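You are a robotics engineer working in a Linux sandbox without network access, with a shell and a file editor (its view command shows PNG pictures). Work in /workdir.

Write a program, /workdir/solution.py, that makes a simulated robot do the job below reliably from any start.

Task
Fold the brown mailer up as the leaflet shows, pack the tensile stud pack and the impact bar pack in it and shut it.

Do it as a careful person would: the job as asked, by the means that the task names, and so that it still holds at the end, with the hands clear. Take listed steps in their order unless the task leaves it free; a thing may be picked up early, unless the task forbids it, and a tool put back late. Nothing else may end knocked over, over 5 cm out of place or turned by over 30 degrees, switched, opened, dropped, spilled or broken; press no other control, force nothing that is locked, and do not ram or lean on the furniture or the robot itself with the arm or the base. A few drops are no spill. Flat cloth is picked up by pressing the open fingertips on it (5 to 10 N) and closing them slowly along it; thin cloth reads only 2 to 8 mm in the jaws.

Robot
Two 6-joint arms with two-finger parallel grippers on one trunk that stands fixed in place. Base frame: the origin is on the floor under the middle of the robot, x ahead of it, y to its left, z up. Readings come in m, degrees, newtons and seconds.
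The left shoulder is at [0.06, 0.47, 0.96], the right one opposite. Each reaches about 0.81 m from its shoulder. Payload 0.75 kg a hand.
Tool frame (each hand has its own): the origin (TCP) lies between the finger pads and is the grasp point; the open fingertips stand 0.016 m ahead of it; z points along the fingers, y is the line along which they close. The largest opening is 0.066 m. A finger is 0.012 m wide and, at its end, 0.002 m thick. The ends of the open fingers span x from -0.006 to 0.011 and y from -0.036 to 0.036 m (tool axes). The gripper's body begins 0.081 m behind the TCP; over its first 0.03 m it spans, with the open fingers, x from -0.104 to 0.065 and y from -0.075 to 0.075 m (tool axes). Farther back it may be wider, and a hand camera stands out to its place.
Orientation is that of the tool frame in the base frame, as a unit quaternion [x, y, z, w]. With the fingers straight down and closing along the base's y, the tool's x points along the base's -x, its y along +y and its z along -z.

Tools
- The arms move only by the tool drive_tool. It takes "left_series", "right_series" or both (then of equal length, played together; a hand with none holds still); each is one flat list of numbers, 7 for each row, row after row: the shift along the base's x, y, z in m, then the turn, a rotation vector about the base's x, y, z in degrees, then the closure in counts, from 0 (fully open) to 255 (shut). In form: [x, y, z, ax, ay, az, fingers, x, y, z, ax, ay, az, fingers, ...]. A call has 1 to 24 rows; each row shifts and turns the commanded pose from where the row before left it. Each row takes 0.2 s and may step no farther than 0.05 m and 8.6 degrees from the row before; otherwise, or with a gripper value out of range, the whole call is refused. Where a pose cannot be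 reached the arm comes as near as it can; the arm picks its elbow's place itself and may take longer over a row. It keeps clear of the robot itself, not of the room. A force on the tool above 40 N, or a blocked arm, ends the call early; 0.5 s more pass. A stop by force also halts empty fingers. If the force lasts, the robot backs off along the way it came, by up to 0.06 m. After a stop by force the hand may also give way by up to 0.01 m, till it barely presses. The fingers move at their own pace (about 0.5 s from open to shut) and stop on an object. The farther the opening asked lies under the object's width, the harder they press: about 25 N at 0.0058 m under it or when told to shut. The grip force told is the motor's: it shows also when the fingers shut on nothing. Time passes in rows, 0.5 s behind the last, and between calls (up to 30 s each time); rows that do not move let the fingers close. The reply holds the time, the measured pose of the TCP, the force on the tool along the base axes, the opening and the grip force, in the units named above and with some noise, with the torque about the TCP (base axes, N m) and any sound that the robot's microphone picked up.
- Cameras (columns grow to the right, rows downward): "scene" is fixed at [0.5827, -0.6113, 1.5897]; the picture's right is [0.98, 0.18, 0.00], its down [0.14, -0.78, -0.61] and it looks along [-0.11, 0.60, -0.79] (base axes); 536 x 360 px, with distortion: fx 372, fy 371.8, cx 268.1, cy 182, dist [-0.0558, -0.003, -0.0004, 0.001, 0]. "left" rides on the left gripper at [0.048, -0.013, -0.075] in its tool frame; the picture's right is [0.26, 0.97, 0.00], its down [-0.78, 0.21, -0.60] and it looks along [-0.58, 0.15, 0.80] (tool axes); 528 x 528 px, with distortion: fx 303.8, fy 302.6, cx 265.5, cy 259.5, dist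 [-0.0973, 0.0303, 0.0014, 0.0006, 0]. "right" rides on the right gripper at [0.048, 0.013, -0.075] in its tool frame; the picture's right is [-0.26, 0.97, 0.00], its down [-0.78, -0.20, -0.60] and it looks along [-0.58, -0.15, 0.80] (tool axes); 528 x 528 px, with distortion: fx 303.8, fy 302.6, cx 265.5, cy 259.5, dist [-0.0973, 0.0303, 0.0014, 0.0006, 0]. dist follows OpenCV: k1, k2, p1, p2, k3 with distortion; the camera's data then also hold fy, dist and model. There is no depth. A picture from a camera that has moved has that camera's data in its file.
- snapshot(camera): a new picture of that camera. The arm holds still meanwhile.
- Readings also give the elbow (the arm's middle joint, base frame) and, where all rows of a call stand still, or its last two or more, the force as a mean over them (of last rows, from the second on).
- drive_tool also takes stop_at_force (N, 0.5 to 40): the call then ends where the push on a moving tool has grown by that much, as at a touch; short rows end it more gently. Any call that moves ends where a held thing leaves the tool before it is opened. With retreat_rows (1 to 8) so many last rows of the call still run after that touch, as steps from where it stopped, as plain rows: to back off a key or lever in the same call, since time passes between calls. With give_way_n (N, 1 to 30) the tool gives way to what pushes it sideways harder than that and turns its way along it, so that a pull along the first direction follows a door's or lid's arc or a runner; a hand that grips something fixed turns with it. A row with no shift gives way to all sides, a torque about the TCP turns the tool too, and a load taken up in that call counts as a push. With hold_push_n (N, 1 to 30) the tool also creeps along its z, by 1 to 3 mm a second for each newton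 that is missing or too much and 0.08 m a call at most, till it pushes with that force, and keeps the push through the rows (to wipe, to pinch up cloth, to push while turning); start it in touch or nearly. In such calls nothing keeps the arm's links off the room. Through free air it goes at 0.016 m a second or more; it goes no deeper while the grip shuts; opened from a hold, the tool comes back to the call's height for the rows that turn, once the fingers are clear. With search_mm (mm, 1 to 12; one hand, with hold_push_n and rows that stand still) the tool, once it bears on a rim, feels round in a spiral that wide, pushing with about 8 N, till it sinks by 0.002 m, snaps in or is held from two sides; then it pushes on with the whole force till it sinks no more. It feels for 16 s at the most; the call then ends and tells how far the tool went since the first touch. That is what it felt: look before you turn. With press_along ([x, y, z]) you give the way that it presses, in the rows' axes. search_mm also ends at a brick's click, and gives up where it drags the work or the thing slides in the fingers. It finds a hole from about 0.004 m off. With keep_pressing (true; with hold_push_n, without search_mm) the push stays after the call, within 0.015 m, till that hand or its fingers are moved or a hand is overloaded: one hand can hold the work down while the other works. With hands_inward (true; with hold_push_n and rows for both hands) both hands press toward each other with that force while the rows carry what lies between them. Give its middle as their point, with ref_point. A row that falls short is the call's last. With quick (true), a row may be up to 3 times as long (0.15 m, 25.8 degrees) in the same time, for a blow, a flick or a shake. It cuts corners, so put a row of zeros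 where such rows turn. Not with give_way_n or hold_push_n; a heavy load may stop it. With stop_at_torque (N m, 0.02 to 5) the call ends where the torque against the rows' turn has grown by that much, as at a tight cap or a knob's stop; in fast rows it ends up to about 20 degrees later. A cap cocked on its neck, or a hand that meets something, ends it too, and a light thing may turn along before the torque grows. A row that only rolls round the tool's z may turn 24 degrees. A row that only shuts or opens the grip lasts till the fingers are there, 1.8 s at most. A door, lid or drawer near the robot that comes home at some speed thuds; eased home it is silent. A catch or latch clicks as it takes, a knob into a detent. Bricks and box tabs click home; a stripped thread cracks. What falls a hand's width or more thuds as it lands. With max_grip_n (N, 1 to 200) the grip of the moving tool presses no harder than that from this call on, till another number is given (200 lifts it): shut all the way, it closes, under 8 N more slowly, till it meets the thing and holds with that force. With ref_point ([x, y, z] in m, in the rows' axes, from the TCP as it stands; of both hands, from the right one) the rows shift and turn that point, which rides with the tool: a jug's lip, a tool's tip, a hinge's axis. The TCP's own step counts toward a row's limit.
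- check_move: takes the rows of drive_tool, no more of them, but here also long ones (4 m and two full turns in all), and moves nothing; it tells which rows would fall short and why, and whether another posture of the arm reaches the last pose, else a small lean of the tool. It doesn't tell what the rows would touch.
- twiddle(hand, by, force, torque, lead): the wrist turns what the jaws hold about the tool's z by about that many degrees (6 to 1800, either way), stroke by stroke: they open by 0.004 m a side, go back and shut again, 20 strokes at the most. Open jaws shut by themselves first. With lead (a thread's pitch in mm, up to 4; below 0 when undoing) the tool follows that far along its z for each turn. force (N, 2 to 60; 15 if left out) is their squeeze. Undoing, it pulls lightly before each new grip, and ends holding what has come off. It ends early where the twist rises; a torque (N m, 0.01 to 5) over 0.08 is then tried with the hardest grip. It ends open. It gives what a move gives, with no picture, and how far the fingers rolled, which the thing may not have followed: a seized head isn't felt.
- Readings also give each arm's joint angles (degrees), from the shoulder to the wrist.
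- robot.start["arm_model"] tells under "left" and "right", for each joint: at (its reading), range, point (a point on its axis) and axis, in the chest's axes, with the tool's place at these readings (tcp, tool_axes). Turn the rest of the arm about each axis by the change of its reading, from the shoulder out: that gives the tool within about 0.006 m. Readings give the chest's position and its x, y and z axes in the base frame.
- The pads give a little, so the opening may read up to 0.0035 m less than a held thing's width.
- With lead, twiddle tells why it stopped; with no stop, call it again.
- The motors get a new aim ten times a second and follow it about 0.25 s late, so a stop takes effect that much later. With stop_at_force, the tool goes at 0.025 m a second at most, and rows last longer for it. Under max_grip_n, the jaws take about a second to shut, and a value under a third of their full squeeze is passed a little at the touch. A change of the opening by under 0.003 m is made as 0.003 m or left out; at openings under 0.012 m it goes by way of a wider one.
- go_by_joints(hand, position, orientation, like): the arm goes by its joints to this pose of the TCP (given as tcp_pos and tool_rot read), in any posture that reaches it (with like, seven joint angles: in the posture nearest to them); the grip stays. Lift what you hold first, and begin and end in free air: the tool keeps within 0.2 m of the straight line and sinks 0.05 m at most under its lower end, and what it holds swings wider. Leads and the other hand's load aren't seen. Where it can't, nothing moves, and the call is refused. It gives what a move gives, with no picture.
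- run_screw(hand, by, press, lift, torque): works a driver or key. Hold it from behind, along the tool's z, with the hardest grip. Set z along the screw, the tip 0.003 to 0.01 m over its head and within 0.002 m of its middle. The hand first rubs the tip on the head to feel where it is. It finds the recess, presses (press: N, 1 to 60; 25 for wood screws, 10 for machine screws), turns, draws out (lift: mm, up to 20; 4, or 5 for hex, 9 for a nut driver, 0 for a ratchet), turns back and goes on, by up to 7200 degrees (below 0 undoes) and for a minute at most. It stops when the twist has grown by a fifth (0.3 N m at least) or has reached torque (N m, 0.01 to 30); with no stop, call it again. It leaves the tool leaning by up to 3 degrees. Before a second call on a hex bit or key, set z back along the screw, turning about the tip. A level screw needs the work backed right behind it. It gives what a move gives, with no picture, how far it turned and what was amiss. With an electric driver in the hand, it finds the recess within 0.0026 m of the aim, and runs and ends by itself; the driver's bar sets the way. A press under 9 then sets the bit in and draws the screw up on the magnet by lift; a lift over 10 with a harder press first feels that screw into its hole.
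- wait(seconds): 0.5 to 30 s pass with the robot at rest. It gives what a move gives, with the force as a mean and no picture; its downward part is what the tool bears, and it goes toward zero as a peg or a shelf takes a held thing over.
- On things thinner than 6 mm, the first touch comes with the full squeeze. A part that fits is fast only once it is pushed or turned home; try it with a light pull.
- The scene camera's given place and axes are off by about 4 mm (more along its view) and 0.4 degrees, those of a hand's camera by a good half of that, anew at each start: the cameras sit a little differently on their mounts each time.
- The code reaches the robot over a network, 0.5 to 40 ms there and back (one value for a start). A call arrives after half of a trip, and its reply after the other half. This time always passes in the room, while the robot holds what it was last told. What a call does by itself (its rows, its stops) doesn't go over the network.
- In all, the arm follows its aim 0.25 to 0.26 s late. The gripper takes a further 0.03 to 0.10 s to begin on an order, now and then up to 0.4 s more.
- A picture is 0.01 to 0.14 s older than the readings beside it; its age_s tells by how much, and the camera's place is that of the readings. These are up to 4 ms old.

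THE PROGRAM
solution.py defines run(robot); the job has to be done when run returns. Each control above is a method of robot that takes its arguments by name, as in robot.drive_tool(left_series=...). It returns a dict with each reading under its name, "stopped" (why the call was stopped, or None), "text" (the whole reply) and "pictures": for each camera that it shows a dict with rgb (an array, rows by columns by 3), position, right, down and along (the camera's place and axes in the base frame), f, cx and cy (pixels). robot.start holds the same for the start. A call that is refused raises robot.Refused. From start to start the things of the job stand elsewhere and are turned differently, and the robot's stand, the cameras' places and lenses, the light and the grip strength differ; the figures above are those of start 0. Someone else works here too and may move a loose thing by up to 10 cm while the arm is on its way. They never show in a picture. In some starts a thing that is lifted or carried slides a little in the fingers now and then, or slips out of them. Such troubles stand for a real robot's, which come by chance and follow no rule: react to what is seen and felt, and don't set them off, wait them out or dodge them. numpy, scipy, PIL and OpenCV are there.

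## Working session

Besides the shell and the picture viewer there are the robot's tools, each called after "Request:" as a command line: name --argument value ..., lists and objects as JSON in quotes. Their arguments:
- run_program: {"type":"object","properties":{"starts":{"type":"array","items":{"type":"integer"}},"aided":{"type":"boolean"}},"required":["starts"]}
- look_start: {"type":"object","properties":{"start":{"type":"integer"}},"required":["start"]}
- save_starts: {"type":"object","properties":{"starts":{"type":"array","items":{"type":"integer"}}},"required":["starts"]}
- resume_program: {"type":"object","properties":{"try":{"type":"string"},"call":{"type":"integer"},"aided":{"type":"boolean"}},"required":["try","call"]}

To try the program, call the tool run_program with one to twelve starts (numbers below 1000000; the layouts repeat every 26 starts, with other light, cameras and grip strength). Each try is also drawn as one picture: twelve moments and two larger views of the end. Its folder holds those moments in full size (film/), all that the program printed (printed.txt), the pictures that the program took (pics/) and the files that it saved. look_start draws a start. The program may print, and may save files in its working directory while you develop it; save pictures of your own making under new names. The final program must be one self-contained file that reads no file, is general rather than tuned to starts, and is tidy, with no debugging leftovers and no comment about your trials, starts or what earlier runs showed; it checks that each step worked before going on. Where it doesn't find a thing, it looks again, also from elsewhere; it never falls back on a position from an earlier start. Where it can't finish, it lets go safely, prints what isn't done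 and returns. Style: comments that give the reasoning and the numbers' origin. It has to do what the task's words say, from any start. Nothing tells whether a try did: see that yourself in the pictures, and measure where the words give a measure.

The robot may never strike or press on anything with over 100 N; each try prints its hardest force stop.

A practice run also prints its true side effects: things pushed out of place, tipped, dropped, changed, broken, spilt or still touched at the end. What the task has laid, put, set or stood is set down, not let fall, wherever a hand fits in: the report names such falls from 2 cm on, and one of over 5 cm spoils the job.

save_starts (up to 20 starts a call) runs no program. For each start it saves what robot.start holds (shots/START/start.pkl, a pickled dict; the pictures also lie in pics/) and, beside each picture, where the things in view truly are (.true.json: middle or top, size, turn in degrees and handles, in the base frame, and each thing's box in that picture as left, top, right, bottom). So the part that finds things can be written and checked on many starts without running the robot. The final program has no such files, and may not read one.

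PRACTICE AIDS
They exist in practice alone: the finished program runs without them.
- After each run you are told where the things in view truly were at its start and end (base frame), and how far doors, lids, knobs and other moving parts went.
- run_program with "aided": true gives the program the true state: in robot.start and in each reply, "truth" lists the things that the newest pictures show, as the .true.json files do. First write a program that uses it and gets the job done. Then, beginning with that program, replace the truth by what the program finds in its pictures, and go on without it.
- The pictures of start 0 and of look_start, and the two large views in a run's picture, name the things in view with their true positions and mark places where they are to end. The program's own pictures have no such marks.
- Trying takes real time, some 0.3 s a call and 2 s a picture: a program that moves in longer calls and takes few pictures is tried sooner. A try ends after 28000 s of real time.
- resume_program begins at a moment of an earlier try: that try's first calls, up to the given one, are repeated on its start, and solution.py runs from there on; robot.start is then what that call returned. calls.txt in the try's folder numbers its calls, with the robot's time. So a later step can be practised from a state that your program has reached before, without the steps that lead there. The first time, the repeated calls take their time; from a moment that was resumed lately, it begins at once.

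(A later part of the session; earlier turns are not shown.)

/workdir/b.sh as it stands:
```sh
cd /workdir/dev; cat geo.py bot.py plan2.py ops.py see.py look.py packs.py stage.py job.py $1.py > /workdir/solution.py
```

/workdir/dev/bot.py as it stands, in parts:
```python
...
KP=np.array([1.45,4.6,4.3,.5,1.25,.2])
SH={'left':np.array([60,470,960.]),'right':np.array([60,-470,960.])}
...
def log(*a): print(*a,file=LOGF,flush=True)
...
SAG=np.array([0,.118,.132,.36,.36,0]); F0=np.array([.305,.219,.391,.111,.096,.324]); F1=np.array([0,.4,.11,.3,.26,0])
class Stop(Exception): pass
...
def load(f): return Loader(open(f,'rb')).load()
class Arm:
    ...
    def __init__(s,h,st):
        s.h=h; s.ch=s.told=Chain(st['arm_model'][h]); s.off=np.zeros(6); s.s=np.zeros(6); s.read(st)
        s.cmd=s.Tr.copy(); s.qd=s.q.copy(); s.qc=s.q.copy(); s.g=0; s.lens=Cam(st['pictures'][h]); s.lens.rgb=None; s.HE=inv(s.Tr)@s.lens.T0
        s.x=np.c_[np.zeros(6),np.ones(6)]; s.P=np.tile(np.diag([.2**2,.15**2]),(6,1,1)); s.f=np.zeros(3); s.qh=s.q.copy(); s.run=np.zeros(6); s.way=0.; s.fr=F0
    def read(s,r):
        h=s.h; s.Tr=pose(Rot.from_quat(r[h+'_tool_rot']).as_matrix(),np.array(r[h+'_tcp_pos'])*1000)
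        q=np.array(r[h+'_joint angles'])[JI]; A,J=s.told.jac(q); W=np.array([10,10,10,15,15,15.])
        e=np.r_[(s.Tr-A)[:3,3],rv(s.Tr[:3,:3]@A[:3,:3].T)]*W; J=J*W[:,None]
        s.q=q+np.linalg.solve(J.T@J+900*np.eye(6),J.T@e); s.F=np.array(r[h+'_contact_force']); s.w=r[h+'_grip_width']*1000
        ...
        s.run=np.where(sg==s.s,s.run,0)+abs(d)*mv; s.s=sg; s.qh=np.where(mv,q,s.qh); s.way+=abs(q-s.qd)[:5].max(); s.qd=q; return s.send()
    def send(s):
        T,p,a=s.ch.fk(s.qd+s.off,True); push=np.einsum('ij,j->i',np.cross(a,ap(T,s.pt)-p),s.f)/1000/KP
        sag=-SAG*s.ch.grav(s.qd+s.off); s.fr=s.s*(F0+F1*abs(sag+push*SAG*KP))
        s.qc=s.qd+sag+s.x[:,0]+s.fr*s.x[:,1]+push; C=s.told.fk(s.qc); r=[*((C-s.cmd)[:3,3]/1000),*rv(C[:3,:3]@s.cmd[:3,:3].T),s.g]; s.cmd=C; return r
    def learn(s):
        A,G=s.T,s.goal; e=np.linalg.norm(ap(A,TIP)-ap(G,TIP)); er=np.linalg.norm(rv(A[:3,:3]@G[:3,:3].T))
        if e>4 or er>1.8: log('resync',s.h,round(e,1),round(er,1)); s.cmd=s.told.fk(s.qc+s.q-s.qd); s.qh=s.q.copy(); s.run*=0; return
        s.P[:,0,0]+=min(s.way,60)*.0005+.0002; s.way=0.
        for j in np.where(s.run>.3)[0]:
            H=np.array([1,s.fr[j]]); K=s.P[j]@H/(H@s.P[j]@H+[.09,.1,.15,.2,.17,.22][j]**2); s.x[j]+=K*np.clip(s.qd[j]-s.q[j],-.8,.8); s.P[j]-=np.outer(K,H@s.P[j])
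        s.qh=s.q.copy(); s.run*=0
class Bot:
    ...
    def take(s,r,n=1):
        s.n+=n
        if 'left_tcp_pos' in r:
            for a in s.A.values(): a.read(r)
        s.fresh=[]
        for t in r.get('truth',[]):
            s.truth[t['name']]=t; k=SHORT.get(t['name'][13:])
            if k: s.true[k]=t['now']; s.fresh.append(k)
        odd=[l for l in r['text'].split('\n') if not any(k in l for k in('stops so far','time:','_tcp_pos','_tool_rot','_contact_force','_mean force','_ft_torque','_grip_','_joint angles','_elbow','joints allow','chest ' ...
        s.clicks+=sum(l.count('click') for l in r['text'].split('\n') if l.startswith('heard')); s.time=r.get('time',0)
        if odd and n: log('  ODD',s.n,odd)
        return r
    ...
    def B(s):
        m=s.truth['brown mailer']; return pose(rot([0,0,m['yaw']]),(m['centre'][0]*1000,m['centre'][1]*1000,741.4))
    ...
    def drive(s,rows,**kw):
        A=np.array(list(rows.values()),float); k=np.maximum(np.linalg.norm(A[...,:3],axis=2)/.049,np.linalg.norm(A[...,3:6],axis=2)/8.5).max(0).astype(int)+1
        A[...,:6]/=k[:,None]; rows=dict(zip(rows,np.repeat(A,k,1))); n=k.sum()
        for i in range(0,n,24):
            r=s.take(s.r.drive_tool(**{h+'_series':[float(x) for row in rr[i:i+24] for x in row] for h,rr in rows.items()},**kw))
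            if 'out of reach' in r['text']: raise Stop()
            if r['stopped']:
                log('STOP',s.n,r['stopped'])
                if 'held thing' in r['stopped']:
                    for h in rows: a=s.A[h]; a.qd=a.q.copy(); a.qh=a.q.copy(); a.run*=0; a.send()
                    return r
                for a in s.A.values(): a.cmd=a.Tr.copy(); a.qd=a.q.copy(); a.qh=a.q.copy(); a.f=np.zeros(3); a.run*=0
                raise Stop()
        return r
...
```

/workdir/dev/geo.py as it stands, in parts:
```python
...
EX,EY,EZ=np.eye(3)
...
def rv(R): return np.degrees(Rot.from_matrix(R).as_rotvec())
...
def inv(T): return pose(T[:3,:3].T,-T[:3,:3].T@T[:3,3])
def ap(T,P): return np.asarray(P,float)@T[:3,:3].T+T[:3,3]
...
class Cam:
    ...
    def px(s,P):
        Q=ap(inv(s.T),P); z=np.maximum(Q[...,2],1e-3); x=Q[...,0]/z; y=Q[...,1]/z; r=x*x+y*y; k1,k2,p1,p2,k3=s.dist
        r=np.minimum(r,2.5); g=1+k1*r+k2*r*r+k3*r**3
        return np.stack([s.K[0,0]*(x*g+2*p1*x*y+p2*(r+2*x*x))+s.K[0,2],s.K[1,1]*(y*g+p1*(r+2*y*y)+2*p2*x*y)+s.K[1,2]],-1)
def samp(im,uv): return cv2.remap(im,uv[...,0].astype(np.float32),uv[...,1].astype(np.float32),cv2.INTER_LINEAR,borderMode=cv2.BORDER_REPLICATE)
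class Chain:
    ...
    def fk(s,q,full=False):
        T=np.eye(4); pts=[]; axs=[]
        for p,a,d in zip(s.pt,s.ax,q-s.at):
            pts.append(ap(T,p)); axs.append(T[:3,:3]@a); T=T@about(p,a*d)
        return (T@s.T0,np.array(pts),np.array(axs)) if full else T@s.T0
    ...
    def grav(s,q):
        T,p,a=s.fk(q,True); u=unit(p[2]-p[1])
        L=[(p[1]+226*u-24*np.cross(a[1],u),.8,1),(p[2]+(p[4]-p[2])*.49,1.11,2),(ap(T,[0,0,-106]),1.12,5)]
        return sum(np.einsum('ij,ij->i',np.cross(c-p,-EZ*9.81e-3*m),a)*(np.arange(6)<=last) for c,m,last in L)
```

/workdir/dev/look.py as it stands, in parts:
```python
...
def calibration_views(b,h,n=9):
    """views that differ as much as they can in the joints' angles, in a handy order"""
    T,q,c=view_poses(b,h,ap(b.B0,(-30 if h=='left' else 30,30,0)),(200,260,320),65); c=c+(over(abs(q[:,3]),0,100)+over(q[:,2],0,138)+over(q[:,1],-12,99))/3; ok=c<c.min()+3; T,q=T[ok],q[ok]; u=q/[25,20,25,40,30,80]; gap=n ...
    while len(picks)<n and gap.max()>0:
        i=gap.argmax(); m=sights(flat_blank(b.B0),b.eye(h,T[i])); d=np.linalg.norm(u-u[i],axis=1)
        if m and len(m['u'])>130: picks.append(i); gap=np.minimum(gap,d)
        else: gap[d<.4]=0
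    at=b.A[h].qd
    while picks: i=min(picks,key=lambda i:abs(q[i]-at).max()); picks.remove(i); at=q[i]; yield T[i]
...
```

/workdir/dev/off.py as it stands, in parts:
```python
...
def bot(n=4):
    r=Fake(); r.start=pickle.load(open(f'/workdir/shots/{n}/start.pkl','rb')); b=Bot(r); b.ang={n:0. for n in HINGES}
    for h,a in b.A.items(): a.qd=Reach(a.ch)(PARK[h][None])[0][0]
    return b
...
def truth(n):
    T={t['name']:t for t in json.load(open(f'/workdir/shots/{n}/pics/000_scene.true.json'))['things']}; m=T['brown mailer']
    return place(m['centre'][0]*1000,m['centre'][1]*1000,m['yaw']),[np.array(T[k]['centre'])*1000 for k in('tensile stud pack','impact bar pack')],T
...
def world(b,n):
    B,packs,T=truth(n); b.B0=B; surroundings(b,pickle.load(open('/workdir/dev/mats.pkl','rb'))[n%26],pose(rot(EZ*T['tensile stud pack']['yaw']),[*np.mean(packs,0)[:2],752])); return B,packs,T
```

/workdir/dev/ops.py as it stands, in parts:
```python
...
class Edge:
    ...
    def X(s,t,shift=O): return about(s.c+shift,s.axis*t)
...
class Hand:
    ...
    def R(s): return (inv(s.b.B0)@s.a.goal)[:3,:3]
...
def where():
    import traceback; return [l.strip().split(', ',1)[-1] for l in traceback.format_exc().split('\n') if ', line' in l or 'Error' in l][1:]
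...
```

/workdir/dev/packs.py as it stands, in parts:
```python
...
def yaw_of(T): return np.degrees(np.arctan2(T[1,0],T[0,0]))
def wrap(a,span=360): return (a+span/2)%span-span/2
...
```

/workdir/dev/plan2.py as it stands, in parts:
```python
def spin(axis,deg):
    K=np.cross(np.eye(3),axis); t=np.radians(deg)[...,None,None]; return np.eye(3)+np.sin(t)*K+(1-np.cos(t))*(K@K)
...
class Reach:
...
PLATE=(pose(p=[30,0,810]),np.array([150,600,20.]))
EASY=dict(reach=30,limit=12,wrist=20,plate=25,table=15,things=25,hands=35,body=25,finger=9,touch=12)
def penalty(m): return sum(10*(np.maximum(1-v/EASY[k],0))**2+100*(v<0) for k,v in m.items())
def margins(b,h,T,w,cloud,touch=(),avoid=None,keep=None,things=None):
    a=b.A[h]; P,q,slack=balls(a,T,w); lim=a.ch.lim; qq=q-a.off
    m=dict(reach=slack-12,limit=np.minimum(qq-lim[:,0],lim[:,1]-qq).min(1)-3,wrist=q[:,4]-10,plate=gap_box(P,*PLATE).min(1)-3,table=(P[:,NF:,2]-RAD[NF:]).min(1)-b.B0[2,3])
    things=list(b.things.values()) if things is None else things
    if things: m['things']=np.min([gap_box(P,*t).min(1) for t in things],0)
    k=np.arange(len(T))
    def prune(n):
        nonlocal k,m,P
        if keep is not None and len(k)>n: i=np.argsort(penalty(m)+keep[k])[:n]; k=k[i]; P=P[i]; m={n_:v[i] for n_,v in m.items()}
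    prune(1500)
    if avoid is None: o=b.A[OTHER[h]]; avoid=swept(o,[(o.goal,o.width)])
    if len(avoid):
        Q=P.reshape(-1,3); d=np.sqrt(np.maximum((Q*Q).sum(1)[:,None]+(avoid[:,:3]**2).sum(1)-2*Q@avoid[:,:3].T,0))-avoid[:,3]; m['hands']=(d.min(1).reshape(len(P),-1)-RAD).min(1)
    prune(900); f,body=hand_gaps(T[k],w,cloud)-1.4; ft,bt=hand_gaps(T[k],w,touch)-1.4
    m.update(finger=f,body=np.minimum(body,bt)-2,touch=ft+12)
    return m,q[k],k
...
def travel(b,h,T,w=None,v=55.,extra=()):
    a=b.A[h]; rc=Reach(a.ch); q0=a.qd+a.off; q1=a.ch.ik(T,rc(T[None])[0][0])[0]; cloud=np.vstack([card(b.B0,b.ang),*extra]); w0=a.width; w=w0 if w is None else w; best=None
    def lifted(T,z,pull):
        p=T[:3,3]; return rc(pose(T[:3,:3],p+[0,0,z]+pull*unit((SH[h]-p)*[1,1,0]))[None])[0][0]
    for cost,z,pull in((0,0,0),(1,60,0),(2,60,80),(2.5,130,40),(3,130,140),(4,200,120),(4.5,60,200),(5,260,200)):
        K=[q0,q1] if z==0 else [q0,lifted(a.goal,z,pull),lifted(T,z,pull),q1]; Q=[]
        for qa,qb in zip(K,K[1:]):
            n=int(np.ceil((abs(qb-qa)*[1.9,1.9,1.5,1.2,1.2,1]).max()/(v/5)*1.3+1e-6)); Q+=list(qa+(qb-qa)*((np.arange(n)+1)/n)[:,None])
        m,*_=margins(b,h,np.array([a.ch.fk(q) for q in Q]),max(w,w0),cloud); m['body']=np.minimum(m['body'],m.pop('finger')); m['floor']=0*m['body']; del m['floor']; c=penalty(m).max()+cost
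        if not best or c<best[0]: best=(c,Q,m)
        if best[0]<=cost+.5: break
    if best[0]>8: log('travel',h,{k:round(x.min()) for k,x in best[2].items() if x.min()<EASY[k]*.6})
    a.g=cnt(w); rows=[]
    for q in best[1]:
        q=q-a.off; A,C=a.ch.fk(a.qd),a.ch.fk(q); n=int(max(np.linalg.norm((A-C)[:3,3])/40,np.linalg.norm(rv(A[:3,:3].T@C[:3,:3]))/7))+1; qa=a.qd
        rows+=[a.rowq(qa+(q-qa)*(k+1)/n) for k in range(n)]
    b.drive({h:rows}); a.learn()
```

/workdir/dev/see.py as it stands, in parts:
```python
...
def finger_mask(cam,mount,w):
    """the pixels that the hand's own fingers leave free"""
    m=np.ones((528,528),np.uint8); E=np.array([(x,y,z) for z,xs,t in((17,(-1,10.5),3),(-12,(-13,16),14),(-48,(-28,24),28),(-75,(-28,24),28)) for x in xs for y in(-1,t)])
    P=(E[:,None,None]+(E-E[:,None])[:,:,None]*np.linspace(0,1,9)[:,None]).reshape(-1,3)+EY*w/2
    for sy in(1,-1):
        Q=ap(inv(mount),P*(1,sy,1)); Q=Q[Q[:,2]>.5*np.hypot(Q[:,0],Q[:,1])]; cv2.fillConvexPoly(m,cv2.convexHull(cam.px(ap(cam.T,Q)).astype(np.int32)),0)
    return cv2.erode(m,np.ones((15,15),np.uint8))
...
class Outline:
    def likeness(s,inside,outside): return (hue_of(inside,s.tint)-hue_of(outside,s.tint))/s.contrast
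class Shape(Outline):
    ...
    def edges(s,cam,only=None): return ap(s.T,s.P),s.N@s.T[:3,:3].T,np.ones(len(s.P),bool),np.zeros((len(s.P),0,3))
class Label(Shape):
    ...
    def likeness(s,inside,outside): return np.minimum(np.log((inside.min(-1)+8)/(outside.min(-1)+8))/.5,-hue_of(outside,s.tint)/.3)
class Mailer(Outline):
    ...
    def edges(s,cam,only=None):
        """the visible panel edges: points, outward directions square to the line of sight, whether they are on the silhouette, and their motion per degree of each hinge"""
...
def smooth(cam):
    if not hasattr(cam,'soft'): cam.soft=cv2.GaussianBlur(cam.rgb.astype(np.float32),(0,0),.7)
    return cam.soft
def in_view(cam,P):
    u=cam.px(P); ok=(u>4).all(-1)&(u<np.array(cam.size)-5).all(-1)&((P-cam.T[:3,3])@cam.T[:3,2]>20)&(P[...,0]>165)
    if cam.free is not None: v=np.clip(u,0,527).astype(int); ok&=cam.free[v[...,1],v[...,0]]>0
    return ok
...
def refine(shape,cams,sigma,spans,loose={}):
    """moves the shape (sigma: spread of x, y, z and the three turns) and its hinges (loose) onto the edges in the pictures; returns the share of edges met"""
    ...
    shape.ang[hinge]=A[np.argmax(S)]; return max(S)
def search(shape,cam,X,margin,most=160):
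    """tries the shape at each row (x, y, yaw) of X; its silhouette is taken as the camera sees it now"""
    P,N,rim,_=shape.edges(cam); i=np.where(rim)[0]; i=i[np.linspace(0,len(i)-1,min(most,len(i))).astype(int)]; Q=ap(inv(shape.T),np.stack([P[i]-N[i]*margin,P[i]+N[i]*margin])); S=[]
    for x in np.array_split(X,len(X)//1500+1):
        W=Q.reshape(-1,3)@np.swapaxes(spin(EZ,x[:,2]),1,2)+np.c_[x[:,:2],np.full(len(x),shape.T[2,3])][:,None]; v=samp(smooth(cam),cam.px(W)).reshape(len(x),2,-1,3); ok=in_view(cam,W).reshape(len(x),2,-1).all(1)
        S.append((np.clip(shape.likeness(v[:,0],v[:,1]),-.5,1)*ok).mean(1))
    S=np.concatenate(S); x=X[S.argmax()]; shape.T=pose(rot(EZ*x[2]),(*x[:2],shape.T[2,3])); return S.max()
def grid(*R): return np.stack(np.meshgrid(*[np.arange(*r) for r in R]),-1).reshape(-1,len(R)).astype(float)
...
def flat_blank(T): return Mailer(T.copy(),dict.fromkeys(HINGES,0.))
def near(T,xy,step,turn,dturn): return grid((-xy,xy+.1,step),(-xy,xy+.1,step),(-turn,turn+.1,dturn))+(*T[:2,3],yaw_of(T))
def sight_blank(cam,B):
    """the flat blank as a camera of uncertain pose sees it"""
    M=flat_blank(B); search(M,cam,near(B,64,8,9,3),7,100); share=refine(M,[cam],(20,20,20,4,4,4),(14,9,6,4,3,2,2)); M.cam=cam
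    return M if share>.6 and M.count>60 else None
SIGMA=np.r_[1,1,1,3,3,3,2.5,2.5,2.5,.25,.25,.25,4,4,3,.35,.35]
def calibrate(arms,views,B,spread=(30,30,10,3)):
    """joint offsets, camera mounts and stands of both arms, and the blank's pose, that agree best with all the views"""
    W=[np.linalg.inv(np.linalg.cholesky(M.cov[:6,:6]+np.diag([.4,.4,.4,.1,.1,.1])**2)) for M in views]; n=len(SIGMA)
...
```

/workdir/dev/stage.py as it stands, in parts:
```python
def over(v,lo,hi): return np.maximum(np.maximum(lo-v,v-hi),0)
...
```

View /workdir/view/m.png

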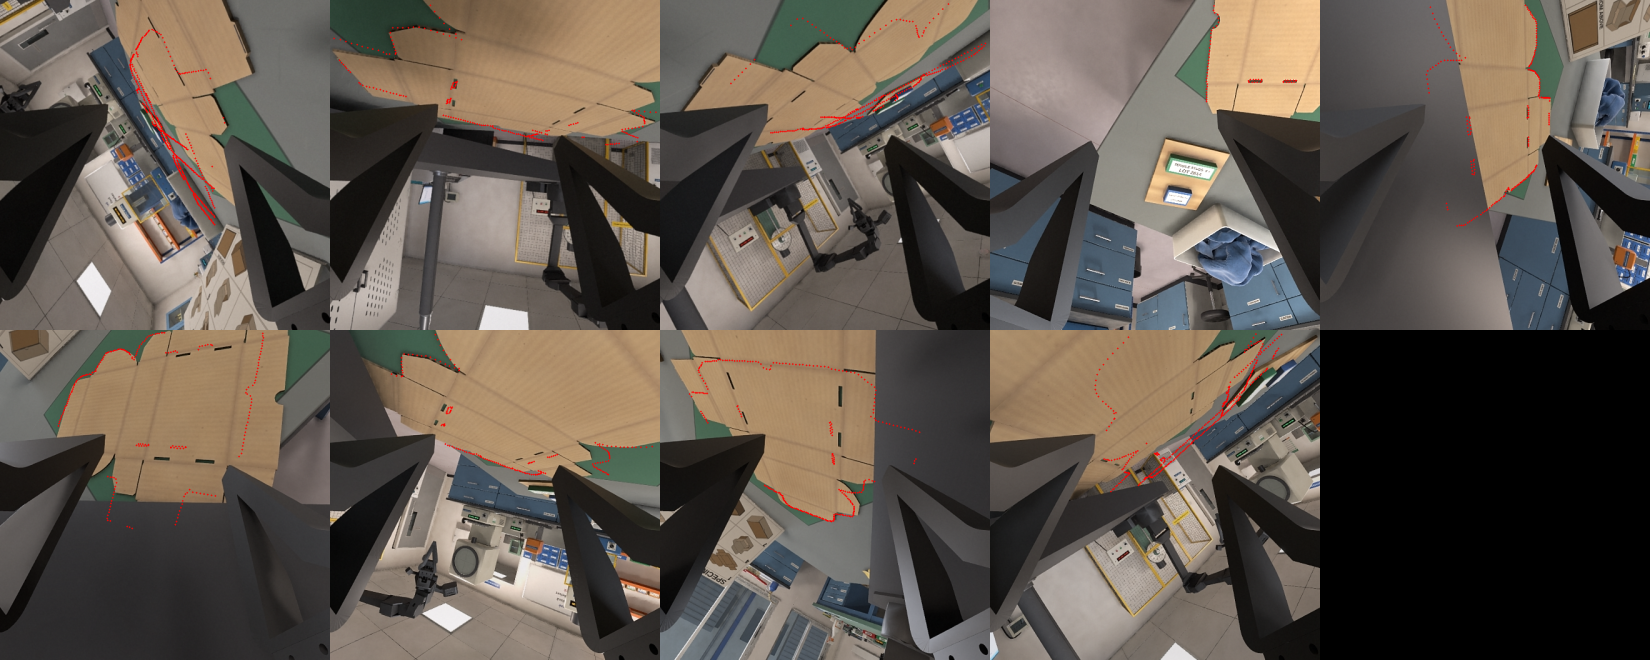

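```bash
cd /workdir; f(){ grep -v resync runs/082_start$1/log.txt | sed 's/ raw [0-9]* [0-9]*//; s/  */ /g; s/\[ /[/g; s/ w=[0-9]* [lr] tip//' | cut -c1-150; }; f 7 | grep -E '^(19[5-9]|20[0-5]) '; echo; f 11 | sed -n '/===== front/,/DONE/p' | grep -vE 'glance|plan' | head -24; echo;  f 14 | sed -n '/===== front 0/,/===== front 1/p'| grep -vE 'glance' | head -40
```

```text
199 top [35.7 -115.2 2. ] err [0.7 -0.8 0.6] P [0.3 -0.1 -1.7] box [-1. -0. -0.] -86.0 0 front=-0.0 fearR=0.3
203 push [37.5 -121.3 -0.5] err [2.5 -2.4 0.4] P [-0.2 10.6 0.9] box [-1. -0. -0.] -86.0 0 front=-0.0 fearR=0.3
204 eased [37.6 -121.2 0.3] err [0.1 0. -0.1] P [5.8 7.2 11.8] box [-1. -0. -0.] -86.0 0 front=0.6 fearR=0.3
205 pry [47.2 -79.8 45.9] err [9.6 19.6 0.6] P [3. -1.6 2.9] box [-1. 1. -0.] -85.0 0 front=0.6 fearR=0.3

===== front 0
front pry [16]
170 hold [7.6 36.7 4.8] err [-0.4 1.7 -0.4] P [0.8 -0.6 -18.4] box [-0. 1. -0.] -63.0 0
173 top [50.2 -114.3 2.6] err [0.2 0.1 1.2] P [0.9 -1.1 -0.3] box [-0. 1. -0.] -63.0 0 front=-0.0 fearR=0.0
177 push [54.2 -120.1 -3.6] err [4.2 -1.2 -3.3] P [-1.6 11.1 -1.6] box [-0. 1. -0.] -63.0 0 front=-0.0 fearR=0.0
178 eased [53.6 -119.9 -4.3] err [-0.5 0.3 -1.6] P [1.7 8.8 4.1] box [-1. 1. -0.] -63.0 0 front=-0.0 fearR=0.0
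179 pry [53.8 -107. 33.4] err [0.2 -9. -8.9] P [-0.3 8.8 0.3] box [-1. 1. -0.] -63.0 0 front=39.9 fearR=0.0
185 look 0.93 424 err [0.8 -0.7] -0.5 {'front': (15, 1)}
198 hold [-38. 28.1 3.1] err [2. 0.1 0.3] P [-1.6 -0.7 -11.7] box [1. 1. -0.] -63.0 0
203 up [77. -71.4 44.1] err [-1. -0.2 -2.8] P [1.2 2.2 2.7] box [1. 3. -0.] -61.0 0 front=71.8 fearR=0.0
205 over 135.2 f 8 [71.1 -30.1 30.4] err [1.1 -0.9 0.5] P [-2.6 5.4 -9.9] box [1. 4. -0.] -61.0 0 front=129.1 fearR=0.0
206 over 141.6 f 8 [71. -25.9 27.4] err [1. 1. 0.3] P [-1.8 4.8 -11. ] box [1. 4. -0.] -61.0 0 front=136.0 fearR=-2.8
207 over 143.4 f 9 [70.8 -24.8 26.6] err [0.8 0.3 1.8] P [-1.8 4.9 -11.6] box [1. 4. -0.] -61.0 0 front=138.0 fearR=-6.3
209 held 141.5 [71.1 -25.5 28. ] err [0.2 -0.7 1.4] P [-1.1 4.1 -10.9] box [1. 4. -0.] -61.0 0 front=136.4 fearR=-4.9
219 look 0.91 715 err [0.2 -0.4] 0.0 {'front': (81, 0), 'fearL': (-1, 0), 'fearR': (-1, 0)}
DONE front {'back': 82, 'bearL': -15, 'front': 81, 'lid': -18, 'bearR': -15}

===== front 0
position front [(345, 75, -58), (385, 55, -86)]
move left 3 {} [345. 75.] -58
147 pinched [-58.2 108. 157.6] err [1.8 1.2 0.8] P [-1.3 -0.3 -0.5] box [1. 0. 1.] -34.0 0
148 moved [-61.1 107.4 156.9] err [-1.1 0.6 0.1] P [2.1 0.2 -1.2] box [-1. -0. 1.] -57.0 0
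156 look 0.90 781 err [-0.6 -1.5] -0.3 {}
moved [-1.93 -1.88] 0.6601624494123017
front pry [14]
163 hold [8.2 -0.6 3. ] err [0.2 -0.6 -0.8] P [0.7 -0.1 -13.3] box [1. 2. -0.] -57.0 0
167 top [50.4 -113.6 2.2] err [0.4 0.8 0.8] P [1.7 -3.7 1.1] box [1. 2. -0.] -57.0 0 front=-0.0 fearR=0.3
174 push [53.5 -118.9 -4.2] err [0.1 -2. -0. ] P [2.8 5.3 1.9] box [1. 2. -0.] -57.0 0 front=-0.0 fearR=0.3
175 eased [53.4 -118.9 -4.1] err [-0.1 -0. -0.7] P [3.4 4.3 5.9] box [1. 2. -0.] -57.0 0 front=-0.0 fearR=0.3
176 pry [54.8 -103.9 33.6] err [1.4 -6.8 -8.1] P [1.8 4.7 3.6] box [0. 3. -0.] -56.0 0 front=39.6 fearR=0.3
182 look 0.94 453 err [-0.5 -0.1] -0.1 {'front': (15, 0)}
plan front right 6 {}
plan hold left 21 {'hands': 16, 'body': 7}
193 hold [-19.4 27.9 3. ] err [0.6 -0.1 -0.3] P [0.8 -0.2 -10.1] box [2. 1. -0.] -56.0 0
198 up [78. -71.7 45.8] err [-0. -0.5 -1.2] P [1.6 -0.1 4.3] box [3. 4. -0.] -54.0 0 front=73.9 fearR=0.3
200 over 132.2 f 8 [72.3 -42.8 20.2] err [2.3 -13.5 -9.7] P [1.2 1.3 3.3] box [4. 14. -0.] -49.0 0 front=87.3 fearR=0.3
201 over 136.8 f 9 [72.6 -41.2 18.6] err [2.6 -12.8 -10.4] P [-0.2 5.4 1.3] box [3. 14. -0.] -49.0 0 front=87.4 fearR=0.3
202 over 142.5 f 9 [72.2 -41.1 15.2] err [2.2 -15. -10.9] P [0. 5.3 0.1] box [3. 14. -0.] -49.0 0 front=87.4 fearR=0.3
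203 over 147.6 f 10 [71.9 -40.8 12.8] err [1.9 -15.7 -12. ] P [0.2 5.2 -0.1] box [3. 14. -0.] -49.0 0 front=87.4 fearR=0.3
205 held 163.9 [78.7 -45.7 4.3] err [6.8 -4.9 -8.4] P [1.2 -2.1 4.3] box [4. 14. -0.] -49.0 0 front=87.0 fearR=0.3
215 look 0.91 722 err [-0.7 -0.6] -0.2 {'front': (50, -1), 'fearL': (0, 2), 'fearR': (0, 0)}
MARK front call 215 t 0
===== front 1
```

```bash
cd /workdir; f(){ grep -v resync runs/082_start$1/log.txt | sed 's/ raw [0-9]* [0-9]*//; s/  */ /g; s/\[ /[/g; s/ w=[0-9]* [lr] tip//; s/ err \[[^]]*\]//' | cut -c1-140; }; f 19 | sed -n '/===== back 0/,/===== back 1/p' | grep -vE 'glance| top | eased' | head -40; echo; f 1 | sed -n '/===== back 0/,/===== back 2/p' | grep -vE 'glance| top | eased' | head -32
```

```text
===== back 0
plan pry left 0 {}
plan back left 15 {'things': 12, 'body': 11}
plan hold right 5 {}
86 hold [10.8 -47.2 2.4] P [0.8 -1.1 -12.1] box [1. 1. -0.] -43.0 0
96 push [-113.6 225.1 -1.4] P [4.6 -6.6 -4.6] box [1. 1. -0.] -43.0 0 back=0.0 lid=-0.0 bearL=0.0
98 pry [-114.3 189.1 98.6] P [2.6 -5.3 -2.2] box [1. 0. -0.] -43.0 0 back=27.0 lid=14.8 bearL=0.0
104 look 0.95 428 0.3 {'back': (5, 0)}
plan back left 18 {'things': 15, 'body': 11}
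110 lift [-112.4 199.5 74.9] P [3.2 -4.6 -3.8] box [1. 0. -0.] -42.0 0 back=22.5 lid=9.8 bearL=0.0
111 up [-110.7 81.4 143.3] P [1.4 -1.4 -1.2] box [1. 0. -0.] -42.0 0 back=57.3 lid=37.9 bearL=0.0
113 over 94.5 f 5 [-33.7 57. 49.1] P [-1.2 -8.1 -4.2] box [1. 0. -0.] -42.0 0 back=94.9 lid=5.7 bearL=0.0
114 over 95.3 f 9 [-33.8 56.3 49. ] P [-0.8 -8.5 -4.6] box [1. 0. -0.] -42.0 0 back=95.8 lid=4.2 bearL=0.0
115 over 105.8 f 10 [-35. 47.4 47.7] P [-1.5 -8.8 -4.1] box [1. 0. -0.] -42.0 0 back=106.2 lid=-14.3 bearL=0.0
116 over 108.1 f 13 [-33. 46.5 44.2] P [-0.2 -11.3 -8.7] box [1. 0. -0.] -42.0 0 back=108.5 lid=-17.9 bearL=0.0
117 over 112.6 f 16 [-34.8 44. 40.6] P [-1. -13.3 -9.6] box [1. 0. -0.] -42.0 0 back=113.0 lid=-25.3 bearL=0.0
118 over 116.2 f 19 [-34.8 42.1 38.2] P [-0.5 -14.2 -11.9] box [1. 0. -0.] -42.0 0 back=116.7 lid=-31.3 bearL=0.0
119 over 121.9 f 21 [-35. 38.5 36.1] P [-0.1 -14.3 -15. ] box [1. 0. -0.] -42.0 0 back=122.7 lid=-40.2 bearL=0.0
122 held 122.7 [-35.1 37.9 35.7] P [1.5 -13. -14.4] box [1. 0. -0.] -42.0 0 back=123.9 lid=-42.0 bearL=0.0
132 look 0.90 601 0.1 {'back': (67, -1), 'lid': (-18, 2), 'bearL': (0, -2), 'bearR': (0, 1)}
MARK back call 132 t 0
===== back 1

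===== back 0
position back [(285, 135, -46)]
plan shift left 6 {}
plan shift right 2 {}
98 shift l tip [-129.6 -13.7 3.7] P [-0.6 -3.9 -14.4] r tip [127.9 -3. 2.9] err [-0.9 -1.9 0. ] P [-0.1 0.4 -13.6] box [2. -16. -0.] -49.0 0
105 look 0.95 681 -0.2 {}
shifted [0.14 5.09] -3.2161006122888782
position back [(285, 135, -46)]
plan shift left 6 {}
plan shift right 2 {}
119 shift l tip [-128.1 19.2 3.5] P [-3.4 -6. -19.2] r tip [128.2 2. 1.2] err [0.2 -0.1 -0.1] P [0. 2.3 -11.6] box [1. -4. 1.] -47.0 0
126 look 0.95 692 -0.1 {}
shifted [1.35 0.85] -1.0537035435920146
plan pry left 0 {}
plan back left 16 {'things': 14, 'body': 11}
plan hold right 5 {}
136 hold [10. -47.3 1.3] P [2.4 -3.5 -9. ] box [-1. -0. -0.] -47.0 0
145 push [-113.5 224.9 -0.8] P [4.1 -6.5 -3.9] box [-1. -0. -0.] -47.0 0 back=0.0 lid=-0.0 bearL=0.0
147 pry [-112.2 176.7 97.3] P [0.4 0.4 1.4] box [-1. -0. -0.] -46.0 0 back=-0.0 lid=6.4 bearL=0.0
153 look 0.96 451 -0.5 {'back': (0, 4), 'lid': (6, -5)}
plan back left 15 {'things': 13, 'body': 11}
159 lift [-113.3 184.7 84.7] P [2.2 -3.5 -7.9] box [0. -0. -0.] -46.0 0 back=15.6 lid=31.3 bearL=0.0
160 up [-114.6 66. 144. ] P [0.4 -0.8 -2.8] box [0. -0. -0.] -46.0 0 back=61.2 lid=42.3 bearL=0.0
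 ODD 161 ['stopped in row 10 (left hand): the force on the tool passed its limit at 42 N (the readings are from after the stop); the command
STOP 161 stopped in row 10 (left hand): the force on the tool passed its limit at 42 N (the readings are from after the stop); the commanded
FAILED line 1051, in <lambda> line 558, in raise_back line 498, in follow line 491, in go line 210, in go line 192, in drive
lost 0.16
171 look 0.39 276 -0.6 {'back': (40, -38), 'lid': (19, -13), 'wingR': (-9, 9)}
MARK back call 171 t 0
===== back 1
plan pry left 0 {}
plan back left 13 {'body': 11}
```

```bash
cd /workdir
cat /tmp/t2.py; cat dev/maps3.py; cat > /tmp/l1.py <<'E'
exec(open('/workdir/dev/off.py').read())
for n in range(26):
    b=bot(n); B,p,T=world(b,n); print(n,B[:2,3].round(),round(yaw_of(B)),'mat',b.mat[:2,3].round(),round(b.mat[:2,3].sum()),'board',b.board[:2,3].round(),round(wrap(yaw_of(b.board),180)),end='\n' if n%2 else ' || ')
E
python3 /tmp/l1.py
```

```text
exec(open('/workdir/dev/off.py').read())
for n in map(int,sys.argv[1:]):
    b=bot(n); world(b,n); o=[n]; P=lambda T:(*map(round,T[:2,3]),round(yaw_of(T))); o+=[P(b.B0)]
    for st,ang in(('back',dict(back=83,lid=-12)),('front',dict(front=85)),('sides',dict(fearL=90,fearR=90,bearL=90,bearR=90,outerL=90,outerR=90,topL=90,topR=90,innerL=90,innerR=90,back=89,front=89,lid=-22)),('close',{})):
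        o.append('| '+st)
        for k in range(4):
            W=choose_pose(b,STAGES[STAGES.index(st):])
            if not W: break
            if st=='back': X=W[0]; o.append(P(X))
            else: c,h,_,X,low=plan_move(b,W[0]); o.append(f'{h[0]}{c:.0f}{P(X)}'+(str(low) if c>30 else ''))
            b.B0=X
        o.append('c%.0f'%pose_cost(b,V(*b.B0[:2,3],yaw_of(b.B0))[None],st)[0]); b.ang.update(ang)
    print(*o,flush=True)
exec(open('/workdir/dev/off.py').read())
import itertools
b=bot(4); L,R=Hand(b,'left'),Hand(b,'right'); Z={n:0. for n in HINGES}
def P(s,S,**k):
    k.setdefault('avoid',()); W=s.plan(S,strict=False,**k); return W,b.last
def front():
    b.ang={**Z,'back':87,'lid':-22}; best=1e9
    for x,lean in((50,36),(70,36),(35,27),(60,18),(25,45)):
        S=pry_way(front_edge(x)); S[0].cost=S[0].cost+((np.degrees(np.arcsin(-S[0].R[:,0,2]))-lean)/4)**2; W,c=P(R,S,same=True)
        if c<best: best=min(best,c+P(L,hold_way(b,[(x-dx,y,dx/40) for dx in(25,42) for y in(0,20,35)]),avoid=volume(b,'right',W),same=True)[1])
        if best<25: break
    W,c=P(R,front_way(b,78,25)); x=78
    return best,c,P(L,hold_way(b,[(xx,y,abs(xx-x+60)/15) for xx in(0,-20,-40,-60) for y in(12,28)]),avoid=volume(b,'right',W),same=True,extra=[card(b.B0,{**b.ang,'front':t},('front','fearL')) for t in(125,150)])[1]
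def mid():
    o=[]
    for s in(R,L):
        k=s.h[0].upper(); b.ang={**Z,'back':87,'front':86,'lid':-22}; o.append(P(s,ear_way(b,'bear'+k))[1]); b.ang['bear'+k]=90; o.append(P(s,ear_way(b,'fear'+k))[1])
    b.ang={**Z,'back':80,'front':80,'lid':-22,**{n:90 for n in HINGES if 'ear' in n}}
    for s in(R,L):
        D=Side(s.h[0].upper()); o.append(P(s,pry_way(side_edge(D.k)),same=True)[1]+P(s,D.lift(dict(zip(D.names,(0,2,16)))))[1]+P(s,D.roll(dict(zip(D.names,(42,3,18)))))[1])
    return o+[P(L,brace_way(-1),same=True)[1]]
def end():
    b.ang={n:90. for n in HINGES}; b.ang.update(wingL=0,wingR=0,tuck=0,lid=-22); o=[]
    A=Pack('',TENSILE,pose(rot(EZ*30),[560,-150,756])); I=Pack('',IMPACT,A.T)
    for Pk,goal in((A,pose(p=[0,4,10])),(I,pose(rot(EZ*90),[30,-19,10]))): o.append(P(R,carry_way(b,Pk,b.B0@goal,ap(b.B0,[190,-20,0]),b.B0[2,3]+85),same=True)[1])
    o+=[P(L,wing_way(b,'L',-22),same=True)[1],P(R,wing_way(b,'R',-2),same=True)[1]]
    b.ang.update(wingL=88,wingR=88,lid=52); o.append(P(R,tuck_way(b,'R'),same=True)[1]); b.ang['tuck']=50; o.append(P(R,corner_way(b,1),same=True)[1]); return o
job=sys.argv[1]
G={'front':((320,350,380,410),(20,70,120,170),(-50,-62,-74,-86)),'mid':((335,360,385),(20,55,90,125),(-76,-86,-96)),'end':((345,365,385),(-10,20,50,80),(-76,-86,-96))}[job]
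for x,y,yaw in itertools.product(*G):
    b.B0=place(x,y,yaw); print(x,y,yaw,*[round(c) for c in globals()[job]()],flush=True)
0 [348. 115.] -66 mat [428. 148.] 577 board [ 634. -186.] -7 || 1 [301. 149.] -55 mat [358. 219.] 576 board [ 562. -108.] -30
2 [339. 100.] -67 mat [393. 178.] 571 board [ 572. -146.] -42 || 3 [346. 182.] -46 mat [391. 252.] 644 board [558. -57.] -45
4 [371.  27.] -53 mat [396. 112.] 509 board [ 634. -194.] -17 || 5 [304. 164.] -47 mat [358. 218.] 576 board [568. -72.] 83
6 [348.  91.] -61 mat [396. 178.] 574 board [624. -80.] 57 || 7 [298. 138.] -23 mat [359. 219.] 578 board [584. -90.] 14
8 [317.  75.] -27 mat [394. 115.] 509 board [ 631. -207.] 89 || 9 [370.  32.] -33 mat [464. 112.] 576 board [ 663. -226.] -24
10 [340.  20.] -8 mat [390. 110.] 500 board [ 638. -173.] 65 || 11 [355. 146.] -78 mat [398. 247.] 644 board [604. -99.] -69
12 [276.  62.] -38 mat [353. 145.] 498 board [ 595. -156.] 73 || 13 [283.  95.] -68 mat [325. 173.] 498 board [ 523. -171.] 26
14 [352.  89.] -40 mat [396. 185.] 580 board [ 636. -124.] 30 || 15 [338.  52.] -27 mat [392. 112.] 505 board [ 591. -210.] 70
16 [270. 146.] -34 mat [322. 252.] 574 board [516. -54.] -45 || 17 [334. 153.] -71 mat [396. 246.] 642 board [607. -86.] 53
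18 [246. 156.] -45 mat [282. 218.] 500 board [522. -42.] 53 || 19 [299.  62.] -43 mat [388. 111.] 499 board [ 615. -207.] 13
20 [328. 115.] -16 mat [395. 185.] 580 board [ 558. -142.] -43 || 21 [369. 101.] -62 mat [396. 185.] 581 board [ 644. -125.] 38
22 [355.  45.] -29 mat [421. 142.] 563 board [ 636. -160.] -78 || 23 [328.  38.] -22 mat [391. 112.] 503 board [ 623. -168.] 63
24 [301. 231.] -28 mat [355. 290.] 645 board [534. -15.] -26 || 25 [380. 102.] -56 mat [431. 213.] 644 board [ 606. -104.] -45
```

```bash
cd /workdir; cp -r dev old/dev2; grep -h -m1 'ODD 161' runs/082_start1/log.txt | cut -c1-500; python3 - <<'E'
import re
def sub(f,a,b,n=1):
    s=open('dev/'+f).read(); assert s.count(a)>=1,(f,a); open('dev/'+f,'w').write(s.replace(a,b) if n==0 else s.replace(a,b,n))
open('/workdir/ed.py','w').write('''def sub(f,a,b,n=1):
    s=open('/workdir/dev/'+f).read(); assert s.count(a)>=1,(f,a); open('/workdir/dev/'+f,'w').write(s.replace(a,b) if n==0 else s.replace(a,b,n))
def put(f,name,text):
    """replaces the def or class that begins with name (indentation included) by text"""
    L=open('/workdir/dev/'+f).read().split('\\n'); i=[k for k,l in enumerate(L) if l.startswith(name)]; assert len(i)==1,(f,name,i); i=i[0]; ind=len(name)-len(name.lstrip()); j=i+1
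    while j<len(L) and L[j].strip() and len(L[j])-len(L[j].lstrip())>ind: j+=1
    open('/workdir/dev/'+f,'w').write('\\n'.join(L[:i]+(text.strip('\\n').split('\\n') if text else [])+L[j:]))
''')
exec(open('/workdir/ed.py').read())
# servo
sub('bot.py',"""        if e>4 or er>1.8: log('resync',s.h,round(e,1),round(er,1)); s.cmd=s.told.fk(s.qc+s.q-s.qd); s.qh=s.q.copy(); s.run*=0; return
""","""        if e>6 or er>2.5: log('  off aim',s.h,round(e,1),round(er,1))
        if e>14: s.qh=s.q.copy(); s.run*=0; return
""")
sub('bot.py',"np.diag([.2**2,.15**2])","np.diag([.2**2,.25**2])")
sub('bot.py',"            if 'out of reach' in r['text']: raise Stop()\n","""            if 'out of reach' in r['text'] and not r['stopped']:
                for h in rows: a=s.A[h]; a.qd=a.q.copy(); a.qh=a.q.copy(); a.run*=0; a.cmd=a.told.fk(a.q+a.lead())
                raise Stop()
""")
put('bot.py','    def send(s):','''    def lead(s):
        T,p,a=s.ch.fk(s.qd+s.off,True); push=np.einsum('ij,j->i',np.cross(a,ap(T,s.pt)-p),s.f)/1000/KP
        sag=-SAG*s.ch.grav(s.qd+s.off); s.fr=s.s*(F0+F1*abs(sag+push*SAG*KP)); return sag+s.x[:,0]+s.fr*s.x[:,1]+push
    def send(s):
        s.qc=s.qd+s.lead(); C=s.told.fk(s.qc); r=[*((C-s.cmd)[:3,3]/1000),*rv(C[:3,:3]@s.cmd[:3,:3].T),s.g]; s.cmd=C; return r''')
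sub('bot.py',"s.time=r.get('time',0)","s.time=r.get('time',getattr(s,'time',0))")
# planner
sub('plan2.py',"EASY=dict(","EASY=dict(mount=30,elbow=10,")
sub('plan2.py',"m=dict(reach=slack-12,","m=dict(mount=(np.linalg.norm(P[:,:-3,:2]-SH[h][:2],axis=2)-RAD[:-3]).min(1)-95,elbow=160-q[:,2],reach=slack-12,")
sub('plan2.py',"m['floor']=0*m['body']; del m['floor']; ","")
sub('plan2.py',"    for q in best[1]:\n","    Q=[q0]+best[1]\n    for q in Q[1:-1]+[Q[-2]+(Q[-1]-Q[-2])*u for u in(.55,.85,1)]:\n")
sub('plan2.py',"n=int(np.ceil((abs(qb-qa)*[1.9,1.9,1.5,1.2,1.2,1]).max()/(v/5)*1.3+1e-6))","n=int((abs(qb-qa)*[1.9,1.9,1.5,1.2,1.2,1]).max()/(v/5)*1.3)+1")
# search over any poses
put('see.py','def search(','''def scores(shape,cam,T,margin,most):
    """how well the shape's silhouette, as the camera sees it now, fits the picture at each of the poses T"""
    P,N,rim,_=shape.edges(cam); i=np.where(rim)[0]; i=i[np.linspace(0,len(i)-1,min(most,len(i))).astype(int)]; Q=ap(inv(shape.T),np.stack([P[i]-N[i]*margin,P[i]+N[i]*margin])); S=[]
    for t in np.array_split(T,len(T)//1500+1):
        W=Q.reshape(-1,3)@np.swapaxes(t[:,:3,:3],1,2)+t[:,None,:3,3]; v=samp(smooth(cam),cam.px(W)).reshape(len(t),2,-1,3); ok=in_view(cam,W).reshape(len(t),2,-1).all(1)
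        S.append((np.clip(shape.likeness(v[:,0],v[:,1]),-.5,1)*ok).mean(1))
    return np.concatenate(S)
def search(shape,cam,X,margin,most=160):
    """tries the shape at each row (x, y, yaw) of X"""
    T=np.tile(shape.T,(len(X),1,1)); T[:,:3,:3]=spin(EZ,X[:,2]); T[:,:2,3]=X[:,:2]; S=scores(shape,cam,T,margin,most); shape.T=T[S.argmax()]; return S.max()''')
put('see.py','def sight_blank(','''def sight_blank(cam,B):
    """the flat blank as a camera of uncertain aim sees it"""
    turns=grid((-10.5,11,1.5),(-10.5,11,1.5),(-12,13,3)); R=Rot.from_rotvec(turns@cam.T[:3,:3].T,degrees=True).as_matrix(); eye=cam.T[:3,3]
    T=np.tile(B,(len(R),1,1)); T[:,:3,:3]=R@B[:3,:3]; T[:,:3,3]=eye+R@(B[:3,3]-eye); S=scores(flat_blank(B),cam,T,8,140)
    for _ in range(4):
        i=S.argmax(); M=flat_blank(T[i]); M.cam=cam; S[(abs(turns-turns[i])<(3.1,3.1,6.1)).all(1)]=-1
        if refine(M,[cam],(20,20,20,4,4,4),(18,12,9,6,4,3,2,2))>.7 and M.count>60: return M''')
sub('look.py',"; ok=c<c.min()+3;","; D=(T@b.A[h].HE)[:,:3,3]-b.B0[:3,3]; c=c+over(D[:,2]/np.linalg.norm(D,axis=1),.45,1)*50+over(T[:,0,3],190,999)/5; ok=c<c.min()+3;")
E
cat > /tmp/s4.py <<'E'
exec(open('/workdir/dev/off.py').read())
import glob
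for n in(0,10):
    b=bot(n); B,_,_=truth(n); o=[]
    F=sorted(glob.glob(f'/workdir/runs/082_start{n}/pics/*.png')); F=[f for f in F if 'scene' not in f][2:40]; t=time.time()
    for f in F:
        j=json.load(open(f[:-4]+'.json')); h='left' if 'left' in f else 'right'; cam=Cam(dict(j,rgb=cv2.imread(f)[...,::-1])); cam.free=finger_mask(cam,b.A[h].HE,66)
        M=sight_blank(cam,B); o.append('%.2f'%(M.count/M.seen) if M else '-')
    print(n,*o,(time.time()-t)/len(F))
for n in(7,8,18):
    b=bot(n); world(b,n); a=b.L; print([ (Reach(a.ch)(T[None])[0][0].round().astype(int).tolist()) for T in calibration_views(b,'left')])
for q in([-3,-10,150,32,80,123],[-27,-30,163,46,74,-146]): print({k:v.round() for k,v in margins(b,'left',b.L.ch.fk(np.array(q,float))[None],66,())[0].items() if k in('mount','elbow')})
E
python3 /tmp/s4.py
```

```text
  ODD 161 ['stopped in row 10 (left hand): the force on the tool passed its limit at 42 N (the readings are from after the stop); the commanded pose is now the measured one']
0 0.92 0.96 0.91 0.88 0.94 0.92 0.94 0.91 0.95 0.85 0.90 0.95 0.87 0.97 0.91 1.00 0.95 0.91 0.91 0.93 0.89 0.87 0.91 0.94 0.93 0.92 0.96 0.78 0.92 0.94 0.87 0.98 0.94 0.99 0.98 0.91 0.93 0.91 0.12224203661868446
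10 - 0.86 0.82 0.83 0.90 0.86 0.95 0.80 0.89 0.90 0.89 0.83 0.89 0.89 0.95 0.90 0.74 0.79 - 0.87 0.81 0.89 0.90 0.87 0.99 0.82 0.82 0.90 0.88 0.84 0.90 0.86 0.95 0.91 0.76 0.81 - 0.87 0.12727543554807963
[[40, 2, 137, 34, 31, -18], [-16, 8, 145, 52, 69, -84], [27, 45, 55, 15, 109, -122], [86, 40, 69, -35, 98, -150], [91, 2, 137, -59, 54, -77], [21, 52, 65, 38, 103, 106], [69, 50, 55, -17, 104, 159], [77, 6, 119, -27, 53, 153], [4, 6, 146, 69, 47, 156]]
[[9, 29, 99, 54, 78, 104], [56, 2, 120, 3, 36, 144], [88, 32, 79, -31, 82, 156], [37, 38, 58, 20, 93, 157], [-4, 14, 144, 82, 67, 48], [91, 47, 61, -45, 106, -88], [85, 4, 134, -69, 41, -101], [18, 50, 59, 32, 101, -135], [24, 12, 122, 46, 48, -159]]
[[23, -3, 134, 38, 60, 0], [-23, 11, 146, 54, 79, -3], [18, 43, 70, 38, 108, 76], [79, 44, 58, -12, 109, 108], [81, 14, 109, -22, 67, 152], [29, 41, 64, 16, 104, -152], [78, -3, 115, -24, 65, -153], [84, 49, 55, -29, 109, -158], [13, 10, 126, 37, 60, -160]]
{'mount': array([-32.]), 'elbow': array([10.])}
{'mount': array([-116.]), 'elbow': array([-3.])}
```

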